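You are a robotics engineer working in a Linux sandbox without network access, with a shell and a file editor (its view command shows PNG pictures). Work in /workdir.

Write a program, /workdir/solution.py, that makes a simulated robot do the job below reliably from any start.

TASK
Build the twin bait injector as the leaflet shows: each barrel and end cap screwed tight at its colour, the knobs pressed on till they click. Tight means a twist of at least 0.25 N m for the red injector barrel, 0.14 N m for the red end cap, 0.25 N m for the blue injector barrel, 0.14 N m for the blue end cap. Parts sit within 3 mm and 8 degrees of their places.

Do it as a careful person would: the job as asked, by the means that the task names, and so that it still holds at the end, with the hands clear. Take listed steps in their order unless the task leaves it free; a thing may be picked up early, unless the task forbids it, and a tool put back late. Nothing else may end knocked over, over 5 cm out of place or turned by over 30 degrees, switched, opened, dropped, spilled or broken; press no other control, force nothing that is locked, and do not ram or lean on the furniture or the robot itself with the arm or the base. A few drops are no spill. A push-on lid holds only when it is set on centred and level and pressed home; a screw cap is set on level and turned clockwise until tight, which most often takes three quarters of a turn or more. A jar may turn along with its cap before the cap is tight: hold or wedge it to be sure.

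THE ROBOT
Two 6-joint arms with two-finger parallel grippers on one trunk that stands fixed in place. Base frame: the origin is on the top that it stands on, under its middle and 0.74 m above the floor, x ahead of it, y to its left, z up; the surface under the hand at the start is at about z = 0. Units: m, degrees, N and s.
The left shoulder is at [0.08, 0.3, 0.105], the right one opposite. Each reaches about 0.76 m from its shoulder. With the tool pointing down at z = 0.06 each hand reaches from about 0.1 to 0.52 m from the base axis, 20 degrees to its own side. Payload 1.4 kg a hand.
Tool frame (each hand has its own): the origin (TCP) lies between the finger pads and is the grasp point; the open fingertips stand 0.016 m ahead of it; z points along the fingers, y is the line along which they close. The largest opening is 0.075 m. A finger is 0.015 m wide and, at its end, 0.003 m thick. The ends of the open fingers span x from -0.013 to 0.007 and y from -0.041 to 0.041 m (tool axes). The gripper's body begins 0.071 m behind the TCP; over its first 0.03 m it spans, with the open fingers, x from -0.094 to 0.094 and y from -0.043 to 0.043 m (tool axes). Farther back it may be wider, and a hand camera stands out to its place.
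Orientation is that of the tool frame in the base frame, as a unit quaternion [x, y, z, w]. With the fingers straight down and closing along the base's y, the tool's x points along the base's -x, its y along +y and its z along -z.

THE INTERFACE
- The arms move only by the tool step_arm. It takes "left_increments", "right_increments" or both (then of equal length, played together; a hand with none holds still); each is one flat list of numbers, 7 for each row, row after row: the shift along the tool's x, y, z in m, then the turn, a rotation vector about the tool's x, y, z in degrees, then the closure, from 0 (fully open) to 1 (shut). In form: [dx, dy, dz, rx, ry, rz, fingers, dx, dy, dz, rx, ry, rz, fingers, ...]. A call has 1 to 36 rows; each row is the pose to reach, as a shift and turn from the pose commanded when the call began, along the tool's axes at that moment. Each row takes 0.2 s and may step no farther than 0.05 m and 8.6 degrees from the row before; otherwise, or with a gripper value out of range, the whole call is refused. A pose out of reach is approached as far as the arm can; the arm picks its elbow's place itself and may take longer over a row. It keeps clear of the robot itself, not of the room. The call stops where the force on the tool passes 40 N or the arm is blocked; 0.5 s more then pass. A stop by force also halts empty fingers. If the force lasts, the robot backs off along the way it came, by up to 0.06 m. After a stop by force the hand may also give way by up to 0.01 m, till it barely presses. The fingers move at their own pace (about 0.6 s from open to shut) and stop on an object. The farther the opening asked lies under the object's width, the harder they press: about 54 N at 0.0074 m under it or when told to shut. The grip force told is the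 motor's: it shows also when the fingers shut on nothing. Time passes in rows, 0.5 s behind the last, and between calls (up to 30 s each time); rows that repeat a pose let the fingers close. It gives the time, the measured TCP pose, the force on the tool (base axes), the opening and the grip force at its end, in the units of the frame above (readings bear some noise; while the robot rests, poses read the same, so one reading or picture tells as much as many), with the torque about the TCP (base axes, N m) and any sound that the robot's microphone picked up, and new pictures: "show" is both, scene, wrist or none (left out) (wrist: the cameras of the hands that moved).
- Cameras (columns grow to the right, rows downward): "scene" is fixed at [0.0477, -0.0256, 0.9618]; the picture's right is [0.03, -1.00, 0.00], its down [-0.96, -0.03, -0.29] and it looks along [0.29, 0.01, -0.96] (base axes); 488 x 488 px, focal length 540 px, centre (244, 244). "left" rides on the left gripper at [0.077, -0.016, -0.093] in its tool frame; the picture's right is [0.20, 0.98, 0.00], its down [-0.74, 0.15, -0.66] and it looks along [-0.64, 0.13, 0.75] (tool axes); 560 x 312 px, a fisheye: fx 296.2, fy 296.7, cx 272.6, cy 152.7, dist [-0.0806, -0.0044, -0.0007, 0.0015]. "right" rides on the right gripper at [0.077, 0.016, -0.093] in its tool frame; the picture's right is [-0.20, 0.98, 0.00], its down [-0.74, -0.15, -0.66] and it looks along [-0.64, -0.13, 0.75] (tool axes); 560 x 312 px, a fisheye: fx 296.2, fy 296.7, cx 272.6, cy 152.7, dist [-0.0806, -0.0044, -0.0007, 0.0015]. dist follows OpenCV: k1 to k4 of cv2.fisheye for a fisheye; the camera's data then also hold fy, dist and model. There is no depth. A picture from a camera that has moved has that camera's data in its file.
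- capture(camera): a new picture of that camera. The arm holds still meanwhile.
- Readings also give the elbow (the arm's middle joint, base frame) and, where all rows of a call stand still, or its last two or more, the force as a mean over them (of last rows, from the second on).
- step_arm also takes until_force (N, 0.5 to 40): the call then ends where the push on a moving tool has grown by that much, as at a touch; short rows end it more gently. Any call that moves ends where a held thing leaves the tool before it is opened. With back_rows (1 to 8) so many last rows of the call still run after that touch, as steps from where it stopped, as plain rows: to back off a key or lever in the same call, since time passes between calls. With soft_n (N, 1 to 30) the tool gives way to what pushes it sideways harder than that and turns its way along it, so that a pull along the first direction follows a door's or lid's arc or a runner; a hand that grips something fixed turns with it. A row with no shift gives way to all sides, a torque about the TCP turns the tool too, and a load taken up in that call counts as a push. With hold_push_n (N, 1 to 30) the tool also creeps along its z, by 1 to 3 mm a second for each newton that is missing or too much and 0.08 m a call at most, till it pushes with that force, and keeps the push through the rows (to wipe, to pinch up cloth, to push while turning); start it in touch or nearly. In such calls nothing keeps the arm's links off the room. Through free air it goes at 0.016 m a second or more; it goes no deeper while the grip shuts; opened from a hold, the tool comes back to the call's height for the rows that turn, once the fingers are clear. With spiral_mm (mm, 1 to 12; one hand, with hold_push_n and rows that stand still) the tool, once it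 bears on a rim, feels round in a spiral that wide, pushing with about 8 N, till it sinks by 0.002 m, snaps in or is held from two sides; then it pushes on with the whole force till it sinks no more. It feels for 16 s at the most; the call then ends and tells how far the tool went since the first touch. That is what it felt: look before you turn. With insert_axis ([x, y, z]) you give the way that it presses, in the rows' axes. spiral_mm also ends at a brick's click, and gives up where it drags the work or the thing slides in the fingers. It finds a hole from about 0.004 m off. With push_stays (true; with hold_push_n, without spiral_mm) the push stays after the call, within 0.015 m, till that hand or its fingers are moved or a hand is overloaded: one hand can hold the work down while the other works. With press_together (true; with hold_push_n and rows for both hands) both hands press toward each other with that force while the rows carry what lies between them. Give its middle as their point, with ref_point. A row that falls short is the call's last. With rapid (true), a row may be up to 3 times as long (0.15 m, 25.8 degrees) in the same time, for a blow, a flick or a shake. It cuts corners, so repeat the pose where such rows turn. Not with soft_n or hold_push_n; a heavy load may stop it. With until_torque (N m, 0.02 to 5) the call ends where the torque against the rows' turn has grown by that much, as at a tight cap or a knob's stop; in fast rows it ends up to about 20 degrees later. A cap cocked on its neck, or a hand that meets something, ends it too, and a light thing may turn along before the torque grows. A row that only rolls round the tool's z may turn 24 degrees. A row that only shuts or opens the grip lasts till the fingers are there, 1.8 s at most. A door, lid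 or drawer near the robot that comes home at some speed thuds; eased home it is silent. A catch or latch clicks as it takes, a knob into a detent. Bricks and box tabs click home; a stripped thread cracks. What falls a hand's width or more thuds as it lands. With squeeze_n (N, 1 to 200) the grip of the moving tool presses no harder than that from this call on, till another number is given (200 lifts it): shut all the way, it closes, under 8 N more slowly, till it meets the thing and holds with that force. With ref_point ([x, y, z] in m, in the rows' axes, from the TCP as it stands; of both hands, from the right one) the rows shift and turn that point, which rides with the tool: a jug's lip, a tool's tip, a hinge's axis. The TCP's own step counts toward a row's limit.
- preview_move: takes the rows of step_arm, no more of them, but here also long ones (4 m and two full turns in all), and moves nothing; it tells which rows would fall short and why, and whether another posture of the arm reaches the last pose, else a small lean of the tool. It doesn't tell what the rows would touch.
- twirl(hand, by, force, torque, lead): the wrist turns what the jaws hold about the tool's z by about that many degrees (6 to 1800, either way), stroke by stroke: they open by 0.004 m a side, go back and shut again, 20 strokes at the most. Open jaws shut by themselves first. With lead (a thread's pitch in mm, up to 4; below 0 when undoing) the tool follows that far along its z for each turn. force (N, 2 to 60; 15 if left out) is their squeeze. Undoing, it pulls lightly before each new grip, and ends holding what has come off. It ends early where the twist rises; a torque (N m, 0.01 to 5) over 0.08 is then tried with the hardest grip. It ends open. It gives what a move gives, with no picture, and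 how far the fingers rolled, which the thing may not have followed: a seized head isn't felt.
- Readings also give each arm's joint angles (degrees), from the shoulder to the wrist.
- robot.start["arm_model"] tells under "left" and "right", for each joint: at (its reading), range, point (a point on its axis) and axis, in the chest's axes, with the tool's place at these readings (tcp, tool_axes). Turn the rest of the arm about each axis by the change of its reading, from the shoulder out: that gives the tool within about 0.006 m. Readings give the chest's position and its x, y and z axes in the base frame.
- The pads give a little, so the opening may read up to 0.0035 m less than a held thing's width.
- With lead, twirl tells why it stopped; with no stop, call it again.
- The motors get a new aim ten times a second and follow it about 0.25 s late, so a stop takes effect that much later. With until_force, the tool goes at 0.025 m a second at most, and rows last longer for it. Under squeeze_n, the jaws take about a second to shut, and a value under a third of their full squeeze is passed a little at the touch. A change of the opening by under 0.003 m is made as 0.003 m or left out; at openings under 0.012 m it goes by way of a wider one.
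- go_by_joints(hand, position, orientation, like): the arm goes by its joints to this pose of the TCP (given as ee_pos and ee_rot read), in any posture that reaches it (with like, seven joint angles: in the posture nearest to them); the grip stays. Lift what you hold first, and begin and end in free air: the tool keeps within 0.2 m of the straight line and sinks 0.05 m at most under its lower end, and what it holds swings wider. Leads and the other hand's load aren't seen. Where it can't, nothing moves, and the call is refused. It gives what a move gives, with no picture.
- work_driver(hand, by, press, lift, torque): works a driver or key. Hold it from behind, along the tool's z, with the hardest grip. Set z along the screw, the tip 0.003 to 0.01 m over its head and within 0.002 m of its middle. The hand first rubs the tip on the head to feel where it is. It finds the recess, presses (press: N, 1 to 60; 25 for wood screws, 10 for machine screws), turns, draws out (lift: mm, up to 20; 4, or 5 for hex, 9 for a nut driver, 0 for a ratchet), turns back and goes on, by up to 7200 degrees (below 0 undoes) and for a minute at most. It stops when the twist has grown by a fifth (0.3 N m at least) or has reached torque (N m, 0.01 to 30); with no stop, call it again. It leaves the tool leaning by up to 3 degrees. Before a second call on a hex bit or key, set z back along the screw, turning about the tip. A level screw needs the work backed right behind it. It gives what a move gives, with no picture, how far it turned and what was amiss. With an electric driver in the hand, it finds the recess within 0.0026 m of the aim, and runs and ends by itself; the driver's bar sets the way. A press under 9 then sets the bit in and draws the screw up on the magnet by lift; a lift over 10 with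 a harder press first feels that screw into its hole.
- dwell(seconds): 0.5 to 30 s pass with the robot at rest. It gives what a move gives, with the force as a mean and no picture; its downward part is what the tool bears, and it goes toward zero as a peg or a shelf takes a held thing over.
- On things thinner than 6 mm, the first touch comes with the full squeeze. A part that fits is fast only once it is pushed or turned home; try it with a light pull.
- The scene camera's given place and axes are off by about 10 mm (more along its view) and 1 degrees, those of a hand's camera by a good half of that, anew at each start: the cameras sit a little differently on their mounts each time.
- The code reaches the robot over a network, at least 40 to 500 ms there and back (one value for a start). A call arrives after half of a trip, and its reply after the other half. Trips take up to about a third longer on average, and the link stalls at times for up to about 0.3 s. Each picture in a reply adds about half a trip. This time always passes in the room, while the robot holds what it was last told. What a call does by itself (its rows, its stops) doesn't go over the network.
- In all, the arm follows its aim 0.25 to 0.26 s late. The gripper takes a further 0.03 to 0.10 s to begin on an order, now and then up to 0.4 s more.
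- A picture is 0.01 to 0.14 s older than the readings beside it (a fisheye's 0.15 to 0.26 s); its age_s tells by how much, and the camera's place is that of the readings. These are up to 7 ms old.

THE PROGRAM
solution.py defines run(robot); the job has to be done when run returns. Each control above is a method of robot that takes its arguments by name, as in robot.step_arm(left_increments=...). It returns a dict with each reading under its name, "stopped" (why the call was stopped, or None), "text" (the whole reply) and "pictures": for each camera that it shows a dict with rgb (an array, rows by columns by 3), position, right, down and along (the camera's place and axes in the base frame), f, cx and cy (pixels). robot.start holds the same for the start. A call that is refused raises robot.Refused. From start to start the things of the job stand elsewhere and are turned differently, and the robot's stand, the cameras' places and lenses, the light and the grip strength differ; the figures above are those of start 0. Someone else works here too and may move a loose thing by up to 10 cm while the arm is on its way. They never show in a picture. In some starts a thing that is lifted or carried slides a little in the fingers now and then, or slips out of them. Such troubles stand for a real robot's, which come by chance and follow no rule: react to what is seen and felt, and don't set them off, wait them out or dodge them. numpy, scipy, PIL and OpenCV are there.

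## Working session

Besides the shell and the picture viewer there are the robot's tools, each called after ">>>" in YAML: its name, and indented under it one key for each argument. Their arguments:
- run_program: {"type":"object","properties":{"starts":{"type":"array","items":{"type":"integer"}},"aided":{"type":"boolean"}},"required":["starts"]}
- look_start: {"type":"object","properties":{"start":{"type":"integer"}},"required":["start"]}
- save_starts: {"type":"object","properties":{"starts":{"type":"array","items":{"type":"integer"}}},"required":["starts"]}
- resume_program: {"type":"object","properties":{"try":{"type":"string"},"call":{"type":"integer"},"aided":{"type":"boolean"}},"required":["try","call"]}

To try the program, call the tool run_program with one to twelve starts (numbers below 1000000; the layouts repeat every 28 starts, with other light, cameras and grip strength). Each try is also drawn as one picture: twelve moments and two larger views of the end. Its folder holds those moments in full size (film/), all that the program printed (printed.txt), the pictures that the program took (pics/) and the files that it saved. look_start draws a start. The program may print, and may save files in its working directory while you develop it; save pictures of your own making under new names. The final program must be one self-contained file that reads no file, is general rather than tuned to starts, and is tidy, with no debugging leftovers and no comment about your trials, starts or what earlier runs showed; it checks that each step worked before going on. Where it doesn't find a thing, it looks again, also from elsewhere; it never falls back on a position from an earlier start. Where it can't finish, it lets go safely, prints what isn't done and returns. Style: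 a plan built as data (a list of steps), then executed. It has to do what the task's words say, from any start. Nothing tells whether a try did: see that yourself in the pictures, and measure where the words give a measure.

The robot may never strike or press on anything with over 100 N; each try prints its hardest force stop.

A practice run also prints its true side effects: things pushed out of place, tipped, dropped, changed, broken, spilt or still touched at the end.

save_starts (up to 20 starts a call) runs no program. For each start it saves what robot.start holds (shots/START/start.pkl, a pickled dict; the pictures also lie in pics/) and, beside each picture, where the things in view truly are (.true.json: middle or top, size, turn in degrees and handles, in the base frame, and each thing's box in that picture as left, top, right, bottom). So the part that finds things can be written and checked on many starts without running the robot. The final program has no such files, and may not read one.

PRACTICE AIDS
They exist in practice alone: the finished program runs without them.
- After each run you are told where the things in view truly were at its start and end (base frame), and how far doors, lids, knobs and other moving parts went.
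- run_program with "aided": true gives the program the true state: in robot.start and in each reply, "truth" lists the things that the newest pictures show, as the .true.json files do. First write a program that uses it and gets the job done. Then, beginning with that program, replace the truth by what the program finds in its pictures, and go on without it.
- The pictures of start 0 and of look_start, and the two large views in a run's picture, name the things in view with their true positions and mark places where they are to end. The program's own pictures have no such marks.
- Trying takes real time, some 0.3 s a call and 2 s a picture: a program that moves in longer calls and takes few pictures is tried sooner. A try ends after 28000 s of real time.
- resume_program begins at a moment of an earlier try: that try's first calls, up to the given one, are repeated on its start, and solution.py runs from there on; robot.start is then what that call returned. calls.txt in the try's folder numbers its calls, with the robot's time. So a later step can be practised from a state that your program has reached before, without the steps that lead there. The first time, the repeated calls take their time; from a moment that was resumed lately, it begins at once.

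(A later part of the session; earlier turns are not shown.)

```bash
cd /workdir && cat src/e_find.py src/f_room.py src/g_arm.py
```

```text
# ---------------------------------------------------------------- finding things

CORNER, EXTENT, CELL = np.array([-40, -740]), np.array([780, 1480]), 4
GRID = CORNER + (np.moveaxis(np.indices(EXTENT // CELL), 0, -1) + 0.5) * CELL


def floor_views(shots, colour, z):
    """For each shot, how well it sees each place at height z, and how much that looks like a colour."""
    points = np.dstack([GRID, np.full(GRID.shape[:2], z)])
    for shot in shots:
        if z not in shot.floors:
            sight = unit(shot.camera[:3, 3] - points)
            shot.floors[z] = shot.pixels(points).astype(np.float32), np.maximum(sight[..., 2], 0).astype(np.float32) ** 3
        uv, steepness = shot.floors[z]
        yield steepness * sample(shot.mask, uv), sample(shot.layer(colour), uv)


def floor_map(shots, colour, z):
    total, weights = 0.0, 1e-2
    for weight, likeness in floor_views(shots, colour, z):
        total, weights = total + weight * likeness, weights + weight
    return total / weights


def best_placement(shots, patches, allowed=True, yaws=range(0, 360, 6)):
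    """Where a flat pattern of (colour, height, weight, outline, hole) fits best: score, x, y and yaw."""
    maps = {(colour, z): floor_map(shots, colour, z) for colour, z, *_ in patches}
    half = int(max(norm(outline[:, :2]).max() for _, _, _, outline, _ in patches) / CELL) + 2
    best = (-np.inf,)
    for yaw in yaws:
        score = 0.0
        for colour, z, weight, *outlines in patches:
            kernel = np.zeros((2 * half + 1,) * 2, np.float32)
            for outline, value in zip(outlines, (1, 0)):
                if outline is not None:
                    corners = (apply(rz(yaw), outline)[:, 1::-1] / CELL + half) * 16
                    cv2.fillConvexPoly(kernel, corners.round().astype(np.int32), value, shift=4)
            score = score + weight * cv2.filter2D(maps[colour, z], -1, kernel / kernel.sum())
        score = np.where(allowed, score, -np.inf)
        cell = np.unravel_index(score.argmax(), score.shape)
        best = max(best, (score[cell], *GRID[cell], yaw))
    return best


def seek_block(shots, allowed):
    base = rectangle(-80, 80, -50, 50, 0)
    return best_placement(shots, [
        ("grey", 33, 0.25, rectangle(-56, 56, -22, 22, 0), None),
        ("table", 10, -0.5, base, None),
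        ("red patch", 10, 0.25, rectangle(-56, -30, -45, -32, 0), None),
        ("blue patch", 10, 0.25, rectangle(30, 56, -45, -32, 0), None),
        ("table", 10, 0.25, rectangle(-100, 100, -70, 70, 0), base * 1.1)], allowed)


def seek_board(shots, allowed, side):
    top = rectangle(-75, 75, -117, 117, 0)
    return best_placement(shots, [
        ("wood", 10, 1.0, top, None),
        ("wood", 10, -1.0, rectangle(-95, 95, -137, 137, 0), top),
        ("orange", 22, 0.3, circle(22, 0, -38 * side, -35), None)], allowed & (GRID[..., 1] * side > 0))


def seek_leaflet(shots):
    patches = [("table", 10, 1.0, rectangle(-30, -5, -210, 210, 0), None)]
    for z in (10, 33, 90):
        depth = z * CARD[2, 0] / CARD[2, 2]
        face = rectangle(depth, depth + 12, -210, 210, 0)
        patches += [("table", z, -0.6, face, None), ("paper", z, 0.3, face, None),
                    ("table", z, 0.2, rectangle(depth, depth + 12, -235, 235, 0), face)]
    _, x, y, yaw = best_placement(shots, patches, (GRID[..., 0] > 330) & (np.abs(GRID[..., 1]) < 350), range(-45, 46, 3))
    return fit_pose(LEAFLET, shift(x, y) @ rz(yaw), shots, [], (10, 10, 1, 0.2, 0.2, 3), (16, 10, 6, 4))[0]


def seek_clutter(shots, things):
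    """A height map of whatever else covers the table."""
    views = list(floor_views(shots, "table", 10))
    seen = np.max([weight > 0.05 for weight, _ in views], 0)
    bare = np.max([(weight > 0.05) * likeness for weight, likeness in views], 0) > 0.6
    known = Obstacles(things, np.zeros(EXTENT, np.float32)).height(GRID, 11) > 0
    disc = cv2.getStructuringElement(cv2.MORPH_ELLIPSE, (15, 15))
    covered = cv2.morphologyEx((seen & ~bare & ~known).astype(np.uint8), cv2.MORPH_OPEN, disc)
    depth = cv2.distanceTransform(covered, cv2.DIST_L2, 5) * CELL
    return cv2.resize(np.minimum(covered * 15 + 2.5 * depth, 105).astype(np.float32), None, fx=CELL, fy=CELL)


def fit_pose(shape, pose, shots, others, sigma, reaches, axes=np.eye(3), slack=0.5):
    """Fits a shape's edges to the shots; gives its pose and the share of its edges that was found.

    Sigma is the doubt about the given pose, along and about the axes; slack is that of the cameras' places.
    """
    pivot = frame(axes, apply(pose, shape.centre))
    doubts = np.concatenate([sigma, np.full(3 * len(shots), slack)])
    unknowns, prior = np.zeros(len(doubts)), np.diag(1 / doubts ** 2)
    seen_from = [(inv(shot.camera), others + fingers_at(shot.tool, shot.opening)) for shot in shots]
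    seen_from = [(view, [(other, view @ place) for other, place in near]) for view, near in seen_from]
    groups, sought = [], 0
    for reach in reaches:
        poses = pivot @ twist(unknowns[:6] + 1e-3 * np.vstack([np.zeros(6), np.eye(6)])) @ inv(pivot) @ pose
        change = untwist(inv(poses[0]) @ poses[1:]).T / 1e-3
        groups, sought = [], 0
        for k, (shot, (view, near)) in enumerate(zip(shots, seen_from)):
            own = slice(6 + 3 * k, 9 + 3 * k)
            found, offsets, count = shot.edges(shape, view @ shift(*unknowns[own]) @ poses[0], reach, near)
            rows = np.zeros((len(found), len(unknowns)))
            rows[:, :6], rows[:, own] = found @ change, found[:, :3] @ poses[0, :3, :3].T
            groups.append((rows, offsets))
            sought += count
        unknowns += robust_step(groups, prior, unknowns, reach)[0]
    share = sum(np.sum(np.abs(offsets) < 0.7) for _, offsets in groups) / max(sought, 12)
    return pivot @ twist(unknowns[:6]) @ inv(pivot) @ pose, share


# ---------------------------------------------------------------- keeping clear


class Obstacles:
    """A height map of the table top, widened by each of several margins."""
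    MARGINS = (0, 1, 2, 4, 7, 11, 16)

    def __init__(self, things, clutter):
        heights = clutter.copy()
        for shape, pose in things:
            for solid in shape.solids:
                self.draw(heights, apply(pose, solid) - [*CORNER, 0])
        self.maps = [heights]
        for step in np.diff(self.MARGINS):
            disc = norm(np.moveaxis(np.indices((2 * step + 1,) * 2), 0, -1) - step) < step + 0.3
            self.maps.append(cv2.dilate(self.maps[-1], disc.astype(np.uint8)))

    def draw(self, heights, corners):
        low = np.clip(corners[:, :2].min(0).astype(int), 0, EXTENT - 1)
        high = np.clip(corners[:, :2].max(0).astype(int) + 2, 1, EXTENT)
        patch = heights[low[0]:high[0], low[1]:high[1]]
        cells = np.argwhere(np.ones(patch.shape)) + low
        outline = ConvexHull(corners[:, :2]).equations
        inside = (cells @ outline[:, :2].T + outline[:, 2]).max(1) < 0.3
        roofs = np.unique(ConvexHull(corners).equations.round(4), axis=0)
        roofs = roofs[roofs[:, 2] > 0.02]
        top = (-(cells @ roofs[:, :2].T + roofs[:, 3] - 0.4) / roofs[:, 2]).min(1)
        np.maximum(patch, (np.minimum(top, corners[:, 2].max()) * inside).reshape(patch.shape), out=patch)

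    def cells(self, points):
        x, y = (np.clip(points[..., axis] - CORNER[axis] + 0.5, 0, EXTENT[axis] - 1).astype(np.int32)
                for axis in (0, 1))
        return x * EXTENT[1] + y

    def height(self, points, margin=0):
        return self.maps[self.MARGINS.index(margin)].ravel()[self.cells(points)]

    def clearance(self, clouds, headroom):
        """The sideways room of each cloud of points, when lowered by the headroom; -1 where it has none."""
        cells, z = self.cells(clouds).ravel(), (clouds[..., 2] - headroom).ravel()
        room, close = np.full(len(clouds), float(self.MARGINS[-1])), np.arange(len(cells))
        for heights, less in zip(self.maps[::-1], self.MARGINS[-2::-1] + (-1,)):
            close = close[z[close] < heights.ravel()[cells[close]]]
            room[close // clouds.shape[1]] = less
        return room


def hand_cloud(side, opening):
    jaw = FINGER_SKIN + [0, opening / 2, 0]
    return np.vstack([jaw, jaw * [1, -1, 1], BODY_SKIN[side]])


def link_cloud(side, q):
    frames = chain(side, q)
    return np.concatenate([apply(frames[link], points) for link, points in LINK_SKINS.items()], -2)


# ---------------------------------------------------------------- moving an arm

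OPEN = 75.0
STIFFNESS = np.radians([80, 80, 80, 10, 10, 10])
HIGH_POSTURES = np.array([[0, 85, 60], [-20, 100, 60], [15, 60, 70], [-25, 90, 30], [10, 70, 30]], float)


class Arm:
    """One arm, commanded by its joint angles.

    The joints are soft and have friction, so the aim that the motors hold is tracked apart from
    the reading q, and runs ahead of the wanted path by the lag that the friction causes.
    """

    def __init__(self, robot, name, calibration):
        self.robot, self.name, self.side, self.calibration = robot, name, SIDES[name], calibration
        self.read(robot.start)
        self.aim, self.opening = self.q.copy(), OPEN
        self.lag = {1: FRICTION.copy(), -1: FRICTION.copy()}
        self.held = self.grip = self.gains = None
        self.tracked = False

    def read(self, reply):
        """Takes the joint angles from a reply, sharpened by the finer readings of tool and elbow."""
        told = {key: np.array(reply[f"{self.name}_{key}"]) for key in ("joint angles", "ee_pos", "ee_rot", "elbow")}
        q = (told["joint angles"][[0, 1, 3, 4, 5, 6]] - [0, 0, 0, 0, 90, 0]) * [-self.side, 1, 1, 1, self.side, self.side]
        tool = frame(Rotation.from_quat(told["ee_rot"]).as_matrix(), told["ee_pos"] * 1000)
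        frames = chain(self.side, q + 0.01 * np.vstack([np.zeros(6), np.eye(6)]))
        misfit = np.hstack([untwist(inv(tool) @ frames[-1]) / [0.12, 0.12, 0.12, 0.06, 0.06, 0.06],
                            (frames[2][:, :3, 3] - told["elbow"] * 1000) / 0.15])
        slope = (misfit[1:] - misfit[0]) / 0.01
        self.q = q - np.linalg.solve(slope @ slope.T + np.eye(6) / 0.05 ** 2, slope @ misfit[0])
        self.width = reply[f"{self.name}_gripper_width"] * 1000
        self.reply = reply

    @property
    def tool(self):
        return self.calibration.tool(self.name, self.q, self.aim - self.q)

    def joints(self, tool):
        return self.calibration.joints(self.name, tool)

    def play(self, aims, **options):
        """Sends joint aims, a fifth of a second apart; steps that are too long are split."""
        rows, last = [], self.aim
        for aim in aims:
            step = untwist(inv(forward(self.side, last)) @ forward(self.side, aim))
            count = int(max(norm(step[:3]) / 44, norm(step[3:]) / 8, np.abs(aim - last).max() / 12)) + 1
            rows += [last + (aim - last) * (k + 1) / count for k in range(count)]
            last = aim
        for first in range(0, len(rows), 36):
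            batch = np.array(rows[first:first + 36])
            steps = untwist(inv(forward(self.side, self.aim)) @ forward(self.side, batch)) / [1000, 1000, 1000, 1, 1, 1]
            increments = np.column_stack([steps, np.full(len(batch), 1 - self.opening / OPEN)])
            self.read(self.robot.step_arm(**{f"{self.name}_increments": increments.ravel().tolist()}, **options))
            self.aim = batch[-1]
            if self.reply["stopped"]:
                self.aim, self.tracked = self.q.copy(), False
                raise Failure(f"the {self.name} arm was stopped: {self.reply['stopped']}")

    def retrack(self):
        """Makes the motors' aim known again by a short move in free air."""
        tool = forward(self.side, self.aim)
        self.read(self.robot.go_by_joints(hand=self.name, position=(tool[:3, 3] / 1000).tolist(),
                                          orientation=Rotation.from_matrix(tool[:3, :3]).as_quat().tolist()))
        self.tracked = True

    def jaws(self, opening, squeeze=None):
        self.opening = float(np.clip(opening, 0, OPEN))
        self.play([self.aim] * 2, **({"squeeze_n": squeeze} if squeeze else {}))

    def loading(self, q, force, torque=(0, 0, 0), point=None):
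        """The extra aim that makes the arm exert a force at a point, and a torque."""
        point = self.tool[:3, 3] if point is None else point
        true_q = q + self.calibration.joint_error(self.name, q, 0.0, self.calibration.state)
        return joint_torques(self.side, true_q, point, np.asarray(force, float), np.asarray(torque, float)) / STIFFNESS

    def lead(self, path):
        """The aims that drag the joints along a path against their friction, and each joint's last sense."""
        aims, reached, sense = [], self.q.copy(), np.zeros(6)
        for q, ahead in zip(path, list(path[1:]) + [path[-1]]):
            moving = np.abs(ahead - reached) > 0.09
            sense = np.where(moving, np.sign(ahead - reached), sense)
            reached = np.where(moving, ahead, reached)
            aims.append(q + sense * np.where(sense > 0, self.lag[1], self.lag[-1]))
        return aims, sense

    def follow(self, path, rest=4, free=True):
        """Moves through joint readings and comes to rest; in free air it learns the joints' lag."""
        if not np.all(joint_room(np.array(path)) > 0):
            raise NoWay(f"out of the {self.name} arm's reach")
        start = self.q
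        aims, sense = self.lead(path)
        self.play(aims + aims[-1:] * rest)
        if free and rest >= 4 and self.tracked:
            for sign, lag in self.lag.items():
                seen = np.clip(sign * (self.aim - self.q), 0.3 * FRICTION, 1.8 * FRICTION)
                lag += 0.4 * (seen - lag) * ((sense == sign) & (sign * (self.q - start) > 0.4))

    def line(self, tool, step=8.0):
        """Joint readings along the straight line to a tool pose, slower toward its end."""
        start = self.tool
        spin = untwist(inv(start) @ tool)[3:]
        count = int(max(norm(tool[:3, 3] - start[:3, 3]) / step, norm(spin) * 1.6 / step)) + 2
        share = np.sin(np.linspace(0, 1.35, count + 1)[1:, None]) / np.sin(1.35)
        poses = start @ twist(share * [0, 0, 0, *spin])
        poses[:, :3, 3] += share * (tool[:3, 3] - start[:3, 3])
        return self.joints(poses)

    def glide(self, tool, step=8.0, rest=4, free=True):
        self.follow(self.line(tool, step), rest, free)

    def cloud(self, opening=None):
        """Points on the hand and on what it holds, in the tool's frame."""
        points = hand_cloud(self.side, self.width if opening is None else opening)
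        return np.vstack([points, apply(self.grip, self.held.kind.skin)]) if self.held else points

    def room(self, q, cloud, obstacles, headroom):
        """The sideways room of hand and arm at each of these joint readings."""
        hand = obstacles.clearance(apply(self.calibration.tool(self.name, q), cloud), headroom)
        return np.minimum(hand, obstacles.clearance(link_cloud(self.side, q), 10))

    def route(self, goal, obstacles):
        """Joint readings that lead to the goal through free air, by way of raised postures if need be."""
        def raised(q, posture, share):
            return q + share * (np.array([q[0], *posture, q[4] / 2, q[5]]) - q)

        cloud, ends = self.cloud(), np.array([self.q, goal])
        routes = [[]] + [[raised(ends.mean(0), posture, share)] for posture in HIGH_POSTURES for share in (0.3, 0.6, 1)]
        routes += [[raised(ends[0], posture, first), raised(ends[1], posture, second)] for posture in HIGH_POSTURES
                   for first in (0.3, 0.6, 1) for second in (0.3, 0.6, 1)]
        paths = sorted((self.paced([ends[0], *vias, ends[1]]) for vias in routes), key=len)
        for headroom, margin in ((22, 16), (12, 11), (6, 7), (3, 4)):
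            for path in paths:
                dense = np.concatenate([np.linspace(a, b, 3)[1:] for a, b in zip([self.q, *path], path)])
                places = forward(self.side, dense)[:, :3, 3]
                out = np.minimum(*(norm(places - places[k]) + 2 * norm(dense - dense[k]) for k in (0, -1)))
                care = ramp(out, 10, 70)
                room = self.room(dense, cloud, obstacles, (headroom * care)[:, None])
                if np.all(room >= margin * care - 0.5) and np.all(joint_room(dense) > -1):
                    return path
        raise NoWay(f"no free way for the {self.name} arm")

    def paced(self, vias):
        """Rows through the via points that start and end gently."""
        fine = np.concatenate([np.linspace(a, b, 21)[1:] for a, b in zip(vias, vias[1:])])
        fine = np.vstack([vias[0], fine])
        poses = forward(self.side, fine)
        steps = untwist(inv(poses[:-1]) @ poses[1:])
        effort = np.max([norm(steps[:, :3]) / 40, norm(steps[:, 3:]) / 7.4, np.abs(np.diff(fine, axis=0)).max(1) / 10], 0)
        effort = np.concatenate([[0], np.cumsum(effort + 1e-6)])
        pace = np.ones(int(effort[-1] + 2.5))
        pace[0], pace[-2:] = 0.5, (0.6, 0.25)
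        marks = np.cumsum(pace) / pace.sum() * effort[-1]
        return np.column_stack([np.interp(marks, effort, column) for column in fine.T])

    def travel(self, goal, obstacles, rest=4):
        path = self.route(goal, obstacles)
        self.follow(np.clip(path, LOWER + 0.01, UPPER - 0.01), rest)

    def picture(self):
        picture = self.robot.capture(camera=self.name)["pictures"][self.name]
        return Shot(picture, self.name, self.aim, self.width, np.ones(3) if self.gains is None else self.gains)
```

```bash
cd /workdir && cat src/h_parts.py src/i_bench.py
```

```text
# ---------------------------------------------------------------- the parts


class Kind:
    """What parts of one sort share: their shape, and how they are best handled."""

    def __init__(self, shape, round=True, symmetric=False):
        self.shape, self.round, self.symmetric = shape, round, symmetric
        self.skin = skin(shape.solids, 4.0)
        self.height = shape.corners[:, 2].max()
        core = (shape.points - 0.9 * shape.outward)[norm(shape.one - shape.two) > 0]
        core = core[np.unique((core / (shape.radius / 3)).round(), axis=0, return_index=True)[1]]
        self.core = core[shape.distance(core) > -2]

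    def flipped(self, pose):
        return pose @ shift(z=self.height) @ rx(180)

    def tidy(self, pose):
        """The same pose with a round part's y axis level, and a symmetric part's top up."""
        if self.symmetric and pose[2, 2] < 0:
            pose = self.flipped(pose)
        if self.round:
            pose = shift(*pose[:3, 3]) @ rz(heading(pose[:3, 2])) @ ry(angle_between(pose[:3, 2], UP))
        return pose


KINDS = {
    "insert": Kind(INSERT), "ring": Kind(RING, symmetric=True), "rod": Kind(ROD), "knob": Kind(KNOB),
    "brace": Kind(BRACE, round=False, symmetric=True), "link": Kind(LINK, round=False, symmetric=True),
    **{f"{colour} barrel": Kind(barrel_shape(colour)) for colour in ("red", "blue")},
    **{f"{colour} cap": Kind(cap_shape(colour)) for colour in ("red", "blue")}}


def shots_of(point, shots, most):
    """The shots that show a point best."""
    showing = [shot for shot in shots if sample(shot.mask, shot.pixels(point)[None])[0] > 0.5]
    return sorted(showing, key=lambda shot: norm(shot.camera[:3, 3] - point))[:most]


def coverage(kind, poses, shots):
    """How much of the part, at each of the poses, falls on its colour."""
    points = apply(poses, kind.core).astype(np.float32)
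    total, weights = 0.0, 0.15 * len(kind.core)
    for shot in shots:
        uv = shot.pixels(points)
        clear = sample(shot.mask, uv)
        total = total + np.sum(clear * sample(shot.layer(kind.shape.colour), uv), -1)
        weights = weights + clear.sum(-1)
    return total / weights


def guess_poses(kind, place, shots):
    """Poses near a place in which the part covers its colour best, the likeliest first."""
    random, centre, size = np.random.default_rng(0), kind.shape.centre, kind.shape.radius
    if kind.round:
        turns = [ry(0), ry(180), ry(0), ry(180)] + [rz(yaw) @ ry(90) for yaw in range(0, 360, 30)]
    else:
        turns = [rz(yaw) @ rx(roll) for yaw in range(0, 180, 20) for roll in (0, 90)]
    poses = np.array(turns)
    lowest = apply(poses, kind.shape.corners - centre)[..., 2].min(-1)
    poses[:, :2, 3], poses[:, 2, 3] = place[:2], 6 - lowest
    for scale in np.geomspace(1, 0.08, 14):
        steps = random.normal(size=(len(poses), 9, 6)) * scale * [*[3 + size / 5] * 3, 12, 12, 12]
        steps[:, 0] = 0
        steps[:, 1:4, 3:] = 0
        tries = poses[:, None] @ twist(steps)
        scores = coverage(kind, tries @ shift(*-centre), shots)
        scores -= 0.03 * np.maximum(-apply(tries, kind.core - centre)[..., 2].min(-1), 0)
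        poses, best = tries[np.arange(len(tries)), scores.argmax(1)], scores.max(1)
    return [(best[k], poses[k] @ shift(*-centre)) for k in np.argsort(-best)]


def identify(kind, place, shots, others):
    """The pose of a part near a place, and how well it fits the shots."""
    guesses = guess_poses(kind, place, shots)
    starts, axis = [], 2 if kind.round else 0
    for score, pose in guesses:
        if score > guesses[0][0] - 0.08 and all(abs(pose[:3, axis] @ other[:3, axis]) < 0.88 for other in starts):
            starts.append(pose)
    if not kind.symmetric:
        starts += [kind.flipped(pose) for pose in starts]
    fits = [fit_pose(kind.shape, pose, shots, others, (3, 3, 3, 12, 12, 12), (3, 3, 2)) for pose in starts]
    fits = sorted(fits, key=lambda fit: -fit[1])[:3]
    fits = [fit_pose(kind.shape, pose, shots, others, (3, 3, 3, 12, 12, 12), (3, 2, 1.5)) for pose, _ in fits]
    scores = [(2 * share + coverage(kind, pose, shots)) / 3 for pose, share in fits]
    return kind.tidy(fits[np.argmax(scores)][0]), max(scores)


def seek_part(kind, shots, others, allowed):
    """The best fit of a part at the places that have most of its colour."""
    blur = kind.shape.radius / 2.5 / CELL
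    tint = allowed * np.max([cv2.GaussianBlur(floor_map(shots, kind.shape.colour, z), (0, 0), blur) for z in (10, 22, 33)], 0)
    best, least = (None, 0.0), max(0.5 * tint.max(), 0.08)
    for _ in range(3):
        if tint.max() < least or best[1] > 0.62:
            break
        place = np.append(GRID[np.unravel_index(tint.argmax(), tint.shape)], 18)
        tint[norm(GRID - place[:2]) < kind.shape.radius + 8] = 0
        showing = shots_of(place, shots, 5)
        if len(showing) > 1:
            best = max(best, identify(kind, place, showing, others), key=lambda fit: fit[1])
    return best


class Part:
    """One part of the injector: where it lies, and its seat in the block's frame."""

    def __init__(self, name, kind, side, seat, home=None):
        self.name, self.kind, self.side, self.seat, self.home = name, KINDS[kind], side, seat, home
        self.pose, self.fitted = None, False


def parts_list():
    parts = []
    for colour, side in (("red", "left"), ("blue", "right")):
        x, inner = -BOSS_X * SIDES[side], 38 * SIDES[side]
        parts += [Part(f"{colour} barrel", f"{colour} barrel", side, shift(x, 0, 37)),
                  Part(f"{colour} cap", f"{colour} cap", side, shift(x, 0, 111)),
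                  Part(f"ring at {colour}", "ring", side, shift(x, 0, BODY_TOP), shift(-inner, -35, 21)),
                  Part(f"rod at {colour}", "rod", side, shift(x, 0, 56), shift(inner, 88, BOARD_TOP))]
    parts += [Part("brace", "brace", "left", shift(z=79), shift(0, -92, 20)),
              Part("link", "link", "right", shift(z=148), shift(0, -92, 20))]
    for colour, side in (("red", "left"), ("blue", "right")):
        x = -BOSS_X * SIDES[side]
        parts += [Part(f"insert at {colour}", "insert", side, shift(x, 0, BOSS_TOP - 11)),
                  Part(f"knob at {colour}", "knob", side, shift(x, 0, 156))]
    return {part.name: part for part in parts}


# ---------------------------------------------------------------- what is known of the bench

PARK = np.array([20, 0, 85, 60, 0, 0.0])
SURVEY = np.array([[15, -10, 100, 85, 0, 0], [-15, -10, 100, 85, 0, 0], [-45, -10, 100, 85, 0, 0],
                   [-45, 10, 83, 85, -35, 90], [-20, 5, 88, 85, -35, 90], [8, 5, 88, 85, -35, 90],
                   [35, 5, 88, 85, -35, 90]], float)
LEANS = [(0, 0)] + [(lean, way) for lean in (20, 40) for way in range(0, 360, 45)]
VIEW_TURNS = np.array([rz(way) @ ry(lean) @ rz(roll) @ DOWN for lean, way in LEANS for roll in range(0, 360, 15)])


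def mirrored(q, side):
    return q * [side, 1, 1, 1, side, side]


class Bench:
    """The arms, and what their cameras have shown of the things on the table."""

    def __init__(self, robot):
        self.calibration = Calibration()
        self.arms = {name: Arm(robot, name, self.calibration) for name in SIDES}
        self.parts = parts_list()
        self.fixed, self.clutter = [(MAST, np.eye(4))], np.zeros(EXTENT, np.float32)
        self.overview = []

    @property
    def block(self):
        return self.calibration.landmark("block")

    def loose(self, *but):
        return [(part.kind.shape, part.pose) for part in self.parts.values() if part.pose is not None and part not in but]

    def things(self, *but):
        landmarks = [(LANDMARKS[name], self.calibration.landmark(name)) for name in sorted(self.calibration.known)
                     if name not in but]
        return self.fixed + landmarks + self.loose(*but)

    def obstacles(self, *but):
        return Obstacles(self.things(*but, *(arm.held for arm in self.arms.values())), self.clutter)

    def wake(self):
        """Raises the hands and learns how each camera sits, from the fingers seen against the wall."""
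        for arm in self.arms.values():
            arm.follow(arm.paced([arm.q, arm.q - [0, 10, 0, 0, 0, 0], np.array([arm.q[0], *PARK[1:]])]), rest=0)
            arm.aim = mirrored(PARK, arm.side)
            arm.retrack()
            for swing in (0, -12, 12, -25):
                arm.follow(arm.paced([arm.q, mirrored(PARK + [swing, 0, 0, 0, 0, 0], arm.side)]))
                if self.calibration.fit_fingers(arm.picture()) > 0.6:
                    break

    def sweep(self, arm):
        shots = []
        for q in mirrored(SURVEY, arm.side):
            arm.follow(arm.paced([arm.q, q]))
            shots.append(arm.picture())
        arm.follow(arm.paced([arm.q, mirrored(PARK, arm.side)]), rest=0)
        if arm.gains is None:
            casts = [cast for cast in map(table_cast, (shot.rgb for shot in shots)) if cast is not None]
            arm.gains = np.median(casts, 0) if casts else np.ones(3)
            for shot in shots:
                shot.rgb *= arm.gains
        for shot in shots:
            shot.settle(*self.calibration.place(shot, self.calibration.state))
        return shots

    def find_landmarks(self, names, shots):
        """Finds these landmarks anew; a place whose edges do not fit is passed over for the next best."""
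        calibration, others = self.calibration, self.fixed + self.loose()
        for shot in shots:
            shot.ignore()
        allowed = {name: Obstacles(self.fixed, 0 * self.clutter).height(GRID, 16) == 0 for name in names}
        state, covariance = calibration.state.copy(), calibration.covariance.copy()
        for _ in range(4):
            calibration.state, calibration.covariance = state.copy(), covariance.copy()
            for name in names:
                found = (seek_block(shots, allowed[name]) if name == "block"
                         else seek_board(shots, allowed[name], SIDES[name.split()[0]]))
                calibration.set_landmark(name, *found[1:], (12, 12, 5))
            shares = calibration.update(shots, others)
            doubtful = [name for name in names if sum(shares.get((shot, name), 0) > 0.6 for shot in shots) < 2]
            if not doubtful:
                return
            for name in doubtful:
                allowed[name] &= norm(GRID - calibration.landmark(name)[:2, 3]) > 30
        calibration.state, calibration.covariance = state, covariance
        calibration.known -= set(names)
        raise Failure(f"the {doubtful[0]} was not found")

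    def survey(self):
        """Looks over the whole table and finds the landmarks."""
        self.overview = [shot for arm in self.arms.values() for shot in self.sweep(arm)]
        self.understand(self.overview)

    def understand(self, shots):
        self.find_landmarks(["left board", "right board"], shots)
        self.fixed = [(MAST, np.eye(4)), (LEAFLET, seek_leaflet(shots))]
        self.find_landmarks(["block"], shots)
        for part in sorted(self.parts.values(), key=lambda part: part.home is None):
            if part.home is not None:
                part.pose = self.calibration.landmark(f"{part.side} board") @ part.home
            if not self.confirm(part, shots):
                self.seek(part, shots)
        for kind in ("insert", "knob"):
            left, right = (self.parts[f"{kind} at {colour}"] for colour in ("red", "blue"))
            lefts = [0 if part.pose is None else part.pose[1, 3] for part in (left, right)]
            if lefts[0] < lefts[1]:
                left.pose, right.pose = right.pose, left.pose
        for shot in shots:
            shot.ignore()
        self.clutter = seek_clutter(shots, self.things())

    def lookalikes(self, part):
        """What else has the part's colour, and the leaflet, which has them all."""
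        family = {"black": "dark", "grey": "pale"}
        things = self.things(part) + [(mark, self.block) for mark in BLOCK_MARKS]
        things += [(shape, self.calibration.landmark(f"{name} board")) for name, shape in SOCKETS.items()]
        wanted = family.get(part.kind.shape.colour, part.kind.shape.colour)
        return self.fixed + [(shape, pose) for shape, pose in things if family.get(shape.colour, shape.colour) == wanted]

    def confirm(self, part, shots, sigma=(2, 2, 1, 1, 1, 2)):
        """Whether the shots show the part about where it is thought to be; its pose is refined if so."""
        if part.pose is None:
            return False
        for shot in shots:
            shot.ignore()
        shots = shots_of(apply(part.pose, part.kind.shape.centre), shots, 5)
        pose, share = fit_pose(part.kind.shape, part.pose, shots, self.things(part), sigma, (3, 3, 2, 1.5))
        part.score = share
        if share > 0.4:
            part.pose = part.kind.tidy(pose)
        return share > 0.4

    def seek(self, part, shots, near=None):
        """Searches the shots for a part; its pose is None if it is not found."""
        for shot in shots:
            shot.ignore(self.lookalikes(part))
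        allowed = (GRID[..., 0] > 90) & (GRID[..., 0] < 660) & (np.abs(GRID[..., 1]) < 620)
        if near is not None:
            allowed &= norm(GRID - near[:2]) < 190
        pose, score = seek_part(part.kind, shots, self.things(part), allowed)
        part.score = score
        part.pose = pose if score > 0.4 else None
        return part.pose is not None

    def look(self, arm):
        shot = arm.picture()
        if arm.held:
            arm.held.pose = arm.tool @ arm.grip
        shot.shares = self.calibration.update([shot], self.loose())
        return shot

    def view(self, arm, point, distance, earlier=(), but=(), slant=40):
        """Takes a picture of a point from about this distance, and from another side than earlier shots."""
        mount, obstacles = self.calibration.mount(arm.name)[:3, 3], self.obstacles()
        ray = unit([0, 0, 60] - mount)
        distances = np.repeat(distance * np.array([1, 1.2, 1.5, 1.9]), len(VIEW_TURNS))
        tools = np.tile(VIEW_TURNS, (4, 1, 1))
        tools[:, :3, 3] = point - np.einsum("nij,nj->ni", tools[:, :3, :3], mount + ray * distances[:, None])
        q, sights = arm.joints(tools), -tools[:, :3, :3] @ ray
        merit = -distances / 30 - np.abs(q - arm.q).max(1) / 60 - np.abs(angle_between(sights, UP) - slant) / 12
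        if earlier:
            merit += np.min([np.minimum(angle_between(sights, shot.camera[:3, 3] - point), 65) for shot in earlier], 0) / 10
        order = np.flatnonzero(joint_room(q) > 4)
        order = order[np.argsort(-merit[order])]
        spots = point + 7 * np.vstack([np.eye(3), -np.eye(3)[:2]])
        screens = [(shape, inv(pose)) for shape, pose in self.things(*but)]
        for batch in np.array_split(order, len(order) // 40 + 1):
            for k in batch[arm.room(q[batch], arm.cloud(), obstacles, 12) >= 11] if len(batch) else ():
                eye = apply(tools[k], mount)
                if not any(shape.hides(apply(back, spots), apply(back, eye), start=0.06).any() for shape, back in screens):
                    try:
                        arm.travel(q[k], obstacles)
                    except NoWay:
                        continue
                    return self.look(arm)
        raise Failure("no free view")
```

```bash
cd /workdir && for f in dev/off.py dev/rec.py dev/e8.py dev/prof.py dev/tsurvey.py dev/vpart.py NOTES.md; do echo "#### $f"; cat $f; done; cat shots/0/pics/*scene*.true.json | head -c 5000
```

```text
#### dev/off.py
import sys,glob,pickle,time; sys.path.insert(0,'/workdir/dev')
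for _f in sorted(glob.glob('/workdir/src/[a-y]_*.py')): exec(compile(open(_f).read(),_f,'exec'))
from mont import mont
np.set_printoptions(precision=2,suppress=True,linewidth=200)
def overlay(shot,items,s=2,crop=None,others=[]):
    im=cv2.resize(np.clip(shot.rgb,0,255).astype(np.uint8),None,fx=s,fy=s,interpolation=cv2.INTER_CUBIC); U=[]
    fing=[(a,inv(shot.camera)@b) for a,b in fingers_at(shot.tool,shot.opening)+others]
    for k,(shape,pose) in enumerate(items):
        view=inv(shot.camera)@pose; ch,ol=shot.visible_edges(shape,view,fing); uv=shot.project(apply(view,shape.points[ch])); U.append(uv)
        for (u,v),o in zip(uv,ol): cv2.circle(im,(int(((u+.5)*s-.5)*8),int(((v+.5)*s-.5)*8)),7,(255,0,255) if o else (0,255,255),-1,cv2.LINE_AA,3)
    if crop:
        c=(shot.pixels(apply(items[0][1],items[0][0].centre))*s).astype(int); im=np.pad(im,((crop,crop),(crop,crop),(0,0))); c=np.clip(c,0,[560*s,312*s]); im=im[c[1]:c[1]+2*crop,c[0]:c[0]+2*crop]
    return np.ascontiguousarray(im)
def ray(s,u,v):
    p=(np.array([u,v],float)-s.middle)/s.focal; r=norm(p); a=r
    k1,k2,k3,k4=s.distortion
    for i in range(20): q=a*a; a=r/(1+q*(k1+q*(k2+q*(k3+q*k4))))
    return s.camera[:3,:3]@np.r_[np.sin(a)*p/r,np.cos(a)]
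def hit(s,u,v,z=0):
    d=ray(s,u,v); o=s.camera[:3,3]; return o+d*(z-o[2])/d[2]
def tri(*obs):
    A=0;b=0
    for s,u,v in obs: d=ray(s,u,v); P=np.eye(3)-np.outer(d,d); A=A+P; b=b+P@s.camera[:3,3]
    return np.linalg.solve(A,b)
def load(run):
    D=pickle.load(open(glob.glob('/workdir/runs/%s*'%run)[0]+'/shots.pkl','rb') if not run.startswith('/') else open(run+'/shots.pkl','rb')); S=[]
    for d in D['shots']:
        s=Shot.__new__(Shot); s.__dict__.update(d); s.rgb=(s.raw*(1 if s.gains is None else s.gains)).astype(np.float32); s.layers={}; s.floors={}; S.append(s)
    cal=Calibration(); cal.state,cal.covariance,cal.known=D['cal']
    return cal,S,D
def bench_from(run):
    _,S,D=load(run); b=Bench.__new__(Bench); b.calibration=Calibration(); b.parts=parts_list(); b.arms={}; b.fixed=[(MAST,np.eye(4))]; b.clutter=np.zeros(EXTENT,np.float32)
    for s in S:
        if s.tag=='park': b.calibration.fit_fingers(s)
    b.overview=[s for s in S if s.tag=='survey']
    for s in b.overview: s.settle(*b.calibration.place(s,b.calibration.state))
    b.understand(b.overview); return b,S,D
def use(n): t=open('/workdir/dev/%s.py'%n).read(); exec(t[:t.rindex('\nif __name')].replace("exec(open('/workdir/dev/off.py').read())",''),globals())
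#### dev/rec.py


# ---- development only: logging
import pickle, time, traceback
np.set_printoptions(precision=2, suppress=True, linewidth=200)
_logf = None
class Rec:
    def __init__(s, r): s.r, s.start, s.Refused, s.n, s.t, s.truth = r, r.start, r.Refused, 0, r.start['time'], {}
    def __getattr__(s, name):
        def call(**kw):
            o = getattr(s.r, name)(**kw); s.n += 1; s.t = o.get('time', s.t); s.last = o
            return o
        return call
REC = None; SHOTS = []
def log(*a):
    global _logf
    if _logf is None: _logf = open('log.txt', 'w')
    print('%4d %5.0f %4.0f' % (REC.n, REC.t, time.process_time()), *[np.round(x, 2) if isinstance(x, (float, np.floating)) else x for x in a], file=_logf, flush=True)
_picture = Arm.picture
def _pic(self):
    s = _picture(self); s.truth = REC.last.get('truth'); s.n = REC.n; s.tag = TAG[0]; s.raw = REC.last['pictures'][self.name]['rgb']; s.gains = self.gains; SHOTS.append(s); return s
Arm.picture = _pic
TAG = ['']
def save_shots(bench, extra=None):
    L = []
    for s in SHOTS:
        d = {k: v for k, v in s.__dict__.items() if k not in ('rgb', 'layers', 'floors', 'shares')}; d['gains'] = bench.arms[s.name].gains; L.append(d)
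    c = bench.calibration
    pickle.dump(dict(shots=L, cal=(c.state, c.covariance, c.known), fixed=[p for _, p in bench.fixed], extra=extra), open('shots.pkl', 'wb'))
#### dev/e8.py
class Dummy:
    def __init__(s, shape, pose): s.kind = s; s.shape = shape; s.pose = pose
def run(robot):
    global REC
    REC = Rec(robot); b = Bench(REC); T = {}
    try:
        TAG[0] = 'park'; b.wake(); TAG[0] = 'survey'; b.survey(); log('surveyed')
        for s in SHOTS:
            for t in s.truth: T[t['name'], tuple(t['centre'])] = t
        T = [t for t in T.values() if 'size' in t and 'board' not in t['name'] and 'block' not in t['name']]
        for i, t in enumerate(T):
            r = max(t['size']) * 500 if t['tilt'] > 20 or 'brace' in t['name'] or 'link' in t['name'] else t['size'][0] * 500
            b.parts[i] = Dummy(Shape([cylinder(r + 5, 0, t['foot_top_z'][1] * 1000)], edged=0), shift(*np.array(t['centre'][:2]) * 1000))
        b.clutter = seek_clutter(b.overview, b.things())
        for name, arm in b.arms.items():
            for i, t in enumerate(T):
                if t['centre'][1] * arm.side < 0: continue
                TAG[0] = i; got = []
                for k in range(3):
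                    try:
                        big = 'barrel' in t['name'] or 'rod' in t['name']
                        got.append(b.view(arm, np.array(t['centre']) * 1000, 165 if big else 135, got, [b.parts[i]], (55, 55, 25)[k]))
                        log(t['name'], norm(got[-1].camera[:3, 3] - np.array(t['centre']) * 1000), arm.q, arm.aim - arm.q)
                    except Failure as e: log('fail', e)
            arm.travel(mirrored(PARK, arm.side), b.obstacles(), 0); log(arm.lag)
    except Exception: log(traceback.format_exc())
    save_shots(b, T)
#### dev/prof.py
exec(open('/workdir/dev/off.py').read())
def kind_of(n):
    for k in KINDS:
        if all(w in n.split() for w in k.split()) and not ('brace' in n and k!='brace'): return k
def gauge(cal,S):
    T={t['name']:t for s in S if s.truth for t in s.truth}
    A=np.array([T[n]['centre'][:2] for n in ('blending block','barrel brace','link bar')])*1000
    B=np.array([cal.landmark('block')[:2,3],apply(cal.landmark('left board'),[0,-92,0])[:2],apply(cal.landmark('right board'),[0,-92,0])[:2]])
    a,b=A-A.mean(0),B-B.mean(0); th=np.degrees(np.arctan2((a[:,0]*b[:,1]-a[:,1]*b[:,0]).sum(),(a*b).sum()))
    return shift(*B.mean(0))@rz(th)@shift(*-A.mean(0))
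RUNS=('013_start13','014_start0','014_start3','014_start24')
def loaded():
    R=[]
    for run in RUNS:
        b,S,D=bench_from(run); cal=b.calibration
        for s in S:
            if isinstance(s.tag,int): cal.update([s],[]) 
        R.append((run,cal,S,D,gauge(cal,S)))
    return R
if __name__=='__main__':
    O=[]
    for run,cal,S,D,G in loaded():
        for i,t in enumerate(D['extra']):
            k=kind_of(t['name']); K=KINDS[k]; sh=[s for s in S if s.tag==i]; c=np.array(t['centre'])*1000
            C=[G@shift(*c)@rz(y)@ry(t['tilt'])@shift(*-K.shape.centre) for y in ([t['yaw']] if t['tilt'] in(0,180) else range(0,360,15))]
            F=[fit_pose(K.shape,P,sh,[],(1,1,1,1,1,6),(3,3,3,3,2,1.5)) for P in C]; pose,sc=max(F,key=lambda f:f[1])
            print('%-12s %-11s sc %.2f'%(run,k,sc),apply(pose,K.shape.centre)-apply(G,c),'tilt %.0f/%d'%(angle_between(pose[:3,2],UP),t['tilt']),'cov %.2f'%coverage(K,pose,sh))
            O.append((k,pose,sh,t,run))
    for o in O:
        for s in o[2]: s.layers={}; s.floors={}
    pickle.dump(O,open('/tmp/O.pkl','wb'))
#### dev/tsurvey.py
exec(open('/workdir/dev/off.py').read())
use('prof')
def report(b,S,allp=False):
    G=gauge(b.calibration,S); T=list({(t['name'],tuple(t['centre'])):t for s in S if s.tag=='survey' for t in s.truth if 'size' in t}.values()); o=[]
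    for p in b.parts.values():
        if p.pose is None: o.append('%s MISSING %.2f'%(p.name,p.score)); continue
        c=apply(p.pose,p.kind.shape.centre); t=min([t for t in T if KINDS.get(kind_of(t['name']))is p.kind],key=lambda t:norm(apply(G,np.array(t['centre'])*1000)-c))
        e=norm(apply(G,np.array(t['centre'])*1000)-c); dt=angle_between(p.pose[:3,2],UP)-t['tilt']
        o.append('%s %.2f'%(p.name.replace(' at ','_').replace(' ','_'),p.score)+(' [e%.1f t%.0f/%d]'%(e,dt+t['tilt'],t['tilt']) if e>3 or abs(dt)>8 else ''))
    print('  '+'; '.join(o))
if __name__=='__main__':
  for run in sys.argv[1:] or RUNS:
    t=time.time(); b,S,D=bench_from(run); print(run,'%.1fs'%(time.time()-t)); report(b,S)
#### dev/vpart.py
exec(open('/workdir/dev/off.py').read())
use('tsurvey')
out=[]
for arg in sys.argv[1:]:
    run,*names=arg.split(','); b,S,D=bench_from(run); G=gauge(b.calibration,S)
    T=list({(t['name'],tuple(t['centre'])):t for s in S if s.tag=='survey' for t in s.truth if 'size' in t}.values())
    for n in names:
        p=b.parts[n]; t=max([t for t in T if KINDS.get(kind_of(t['name'])) is p.kind],key=lambda t:t['centre'][1]*SIDES[p.side]); c=apply(G,np.array(t['centre'])*1000)
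        for s in b.overview: s.ignore(b.lookalikes(p))
        sh=shots_of(c,b.overview,5); print(run,n,len(shots_of(c,b.overview,15)),[int(norm(s.camera[:3,3]-c)) for s in sh]); row=[]
        for s in sh:
            k=4 if p.kind.shape.radius<30 else 2; rgb=s.rgb; s.rgb=rgb*(.45+.55*s.mask[...,None]); im=overlay(s,[(p.kind.shape,p.pose)] if p.pose is not None else [],k); s.rgb=rgb
            u,v=(s.pixels(c)*k).astype(int); cut=lambda im:np.pad(im,((100,100),(100,100),(0,0)))[v+20:v+180,u+20:u+180]
            lay=cv2.resize((s.layer(p.kind.shape.colour)*255).astype(np.uint8),None,fx=k,fy=k)[...,None].repeat(3,2)
            row.append((n,np.hstack([cut(im),cut(lay)])))
        out+=row+[('',np.zeros((160,320,3),np.uint8))]*(5-len(row))
mont(out,cols=5,scale=1)
#### NOTES.md
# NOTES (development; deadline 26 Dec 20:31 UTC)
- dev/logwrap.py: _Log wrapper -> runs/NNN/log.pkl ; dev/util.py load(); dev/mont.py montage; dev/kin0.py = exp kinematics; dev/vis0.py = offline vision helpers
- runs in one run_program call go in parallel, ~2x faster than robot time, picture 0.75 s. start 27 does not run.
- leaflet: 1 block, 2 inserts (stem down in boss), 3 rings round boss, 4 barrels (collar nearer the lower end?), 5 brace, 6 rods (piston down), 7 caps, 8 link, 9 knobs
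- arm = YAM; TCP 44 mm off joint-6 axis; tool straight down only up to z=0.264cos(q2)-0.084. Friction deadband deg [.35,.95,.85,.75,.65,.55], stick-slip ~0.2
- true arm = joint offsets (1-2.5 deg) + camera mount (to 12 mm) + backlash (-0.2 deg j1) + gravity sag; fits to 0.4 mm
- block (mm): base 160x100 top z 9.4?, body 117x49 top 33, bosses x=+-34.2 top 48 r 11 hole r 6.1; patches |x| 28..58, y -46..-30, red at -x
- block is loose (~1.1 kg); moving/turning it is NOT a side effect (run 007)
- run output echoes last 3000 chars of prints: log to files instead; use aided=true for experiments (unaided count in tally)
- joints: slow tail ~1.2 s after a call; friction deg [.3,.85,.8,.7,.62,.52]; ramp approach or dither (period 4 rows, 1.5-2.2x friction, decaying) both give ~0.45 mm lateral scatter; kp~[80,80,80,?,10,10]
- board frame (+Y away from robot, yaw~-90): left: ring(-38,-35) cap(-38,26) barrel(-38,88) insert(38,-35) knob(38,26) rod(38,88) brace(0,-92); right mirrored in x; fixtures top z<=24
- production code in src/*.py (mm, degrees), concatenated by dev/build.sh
{"time_s": 0.0, "things": [{"name": "blending block", "centre": [0.305, 0.053, 0.024], "size": [0.16, 0.1, 0.048], "yaw": -131.0, "tilt": 0, "foot_top_z": [0.0, 0.048], "box": [151, 210, 253, 307]}, {"name": "nozzle insert", "centre": [0.479, 0.18, 0.01], "size": [0.018, 0.018, 0.019], "yaw": 84.0, "tilt": 0, "foot_top_z": [0.0, 0.019], "box": [135, 159, 145, 170]}, {"name": "seal ring", "centre": [0.325, 0.31, 0.023], "size": [0.036, 0.036, 0.004], "yaw": -92.0, "tilt": 0, "foot_top_z": [0.021, 0.025], "box": [48, 229, 68, 248]}, {"name": "plunger rod", "centre": [0.444, 0.229, 0.067], "size": [0.025, 0.025, 0.11], "yaw": -92.0, "tilt": 0, "foot_top_z": [0.012, 0.122], "box": [96, 153, 118, 186]}, {"name":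 "barrel brace", "centre": [0.266, 0.274, 0.024], "size": [0.112, 0.044, 0.008], "yaw": -92.0, "tilt": 0, "foot_top_z": [0.02, 0.028], "box": [41, 257, 106, 285]}, {"name": "nozzle insert", "centre": [0.373, -0.343, 0.01], "size": [0.018, 0.018, 0.019], "yaw": -113.0, "tilt": 0, "foot_top_z": [0.0, 0.019], "box": [415, 225, 426, 234]}, {"name": "seal ring", "centre": [0.321, -0.278, 0.023], "size": [0.036, 0.036, 0.004], "yaw": -90.0, "tilt": 0, "foot_top_z": [0.021, 0.025], "box": [377, 244, 398, 264]}, {"name": "plunger rod", "centre": [0.444, -0.202, 0.067], "size": [0.025, 0.025, 0.11], "yaw": -90.0, "tilt": 0, "foot_top_z": [0.012, 0.122], "box": [336, 164, 356, 195]}, {"name": "link bar", "centre": [0.264, -0.24, 0.024], "size": [0.092, 0.02, 0.008], "yaw": -90.0, "tilt": 0, "foot_top_z": [0.02, 0.028], "box": [340, 277, 394, 291]}, {"name": "red injector barrel", "centre": [0.562, 0.199, 0.019], "size": [0.039, 0.039, 0.085], "yaw": -35.0, "tilt": 94, "foot_top_z": [-0.009, 0.048], "box": [113, 103, 154, 144]}, {"name": "red end cap", "centre": [0.373, 0.24, 0.02], "size": [0.042, 0.042, 0.016], "yaw": -90.0, "tilt": 0, "foot_top_z": [0.012, 0.028], "box": [88, 203, 113, 228]}, {"name": "push knob", "centre": [0.405, 0.179, 0.012], "size": [0.024, 0.024, 0.021], "yaw": 174.0, "tilt": 81, "foot_top_z": [-0.005, 0.029], "box": [130, 194, 144, 209]}, {"name": "blue injector barrel", "centre": [0.444, -0.278, 0.055], "size": [0.039, 0.039, 0.085], "yaw": -90.0, "tilt": 0, "foot_top_z": [0.012, 0.097], "box": [375, 165, 406, 200]}, {"name": "blue end cap", "centre": [0.382, -0.278, 0.02], "size": [0.042, 0.042, 0.016], "yaw": -90.0, "tilt": 0, "foot_top_z": [0.012, 0.028], "box": [373, 210, 398, 234]}, {"name": "push knob", "centre": [0.31, -0.14, 0.011], "size": [0.024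, 0.024, 0.021], "yaw": -26.0, "tilt": 0, "foot_top_z": [0.0, 0.021], "box": [302, 251, 316, 266]}, {"name": "injector parts board", "centre": [0.358, 0.271, 0.012], "size": [0.15, 0.235, 0.024], "yaw": -92.0, "tilt": 0, "foot_top_z": [0.0, 0.024], "box": [31, 162, 135, 291]}]}
```

View /workdir/start0/pics/000_scene.png

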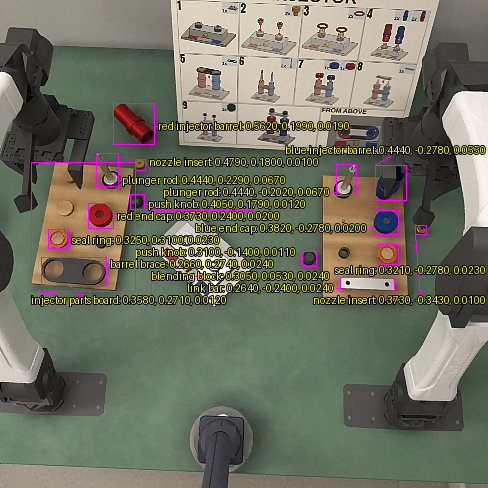

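```bash
cd /workdir && cat dev/layouts.py && python3 dev/layouts.py 2>&1 | head -80
```

```text
import json,glob,pickle,numpy as np,cv2
def truth(s):
    L={}
    for f in glob.glob(f'/workdir/shots/{s}/pics/*.true.json'):
        for t in json.load(open(f))['things']: L[(t['name'],tuple(t['centre']))]=t
    return list(L.values())
if __name__=='__main__':
    W,H=400,230;S=330
    M=np.full((H*7,W*4,3),255,np.uint8)
    for s in range(27):
        ox,oy=(s%4)*W,(s//4)*H
        P=lambda x,y:(int(ox+W/2-y*S),int(oy+H-5-x*S))
        def rect(c,sz,yaw,col,th=1):
            a=np.radians(yaw);R=np.array([[np.cos(a),-np.sin(a)],[np.sin(a),np.cos(a)]])
            cv2.polylines(M,[np.array([P(*(np.array(c[:2])+R@[u*sz[0]/2,v*sz[1]/2])) for u,v in((1,1),(1,-1),(-1,-1),(-1,1))])],True,col,th,cv2.LINE_AA)
        cv2.rectangle(M,(ox,oy),(ox+W-1,oy+H-1),(0,0,0)); cv2.putText(M,str(s),(ox+4,oy+16),0,.55,(0,0,0),1)
        for y in(.3,-.3): cv2.circle(M,P(.06,y),10,(0,0,0),1); cv2.circle(M,P(.06,y),int(.42*S),(220,220,220),1) if 0 else None
        cv2.drawMarker(M,P(.25,0),(0,160,0),0,8)
        d=pickle.load(open(f'/workdir/shots/{s}/start.pkl','rb')); c=d['pictures']['scene']['position']; cv2.drawMarker(M,P(c[0],c[1]),(200,0,200),1,8) if abs(c[1])<.6 and 0<c[0]<.68 else None
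        for t in truth(s):
            n=t['name'];c=t['centre']
            if 'block' in n: rect(c,t['size'],t['yaw'],(90,90,90),2)
            elif 'brace' in n or 'link' in n:
                rect(c,t['size'],t['yaw'],(0,0,0)); a=np.radians(t['yaw']); rect(np.array(c[:2])+.092*np.array([-np.sin(a),np.cos(a)]),(.15,.235),t['yaw'],(40,140,200))
            elif 'board' in n: pass
            elif 'size' not in t: cv2.circle(M,P(*c[:2]),18,(200,150,80),1)
            else:
                col=(0,0,230) if 'red' in n else (230,0,0) if 'blue' in n else (0,170,200) if 'insert' in n else (0,110,255) if 'ring' in n else (0,0,0) if 'knob' in n else (150,150,150)
                if 'barrel' in n and t['tilt']>30: rect(c,(.036,.085),t['yaw'],col,2)
                else: cv2.circle(M,P(*c[:2]),int(t['size'][0]/2*S+.5),col,-1 if t['tilt']<10 else 1)
    cv2.imwrite('/workdir/v/a.png',M)
```

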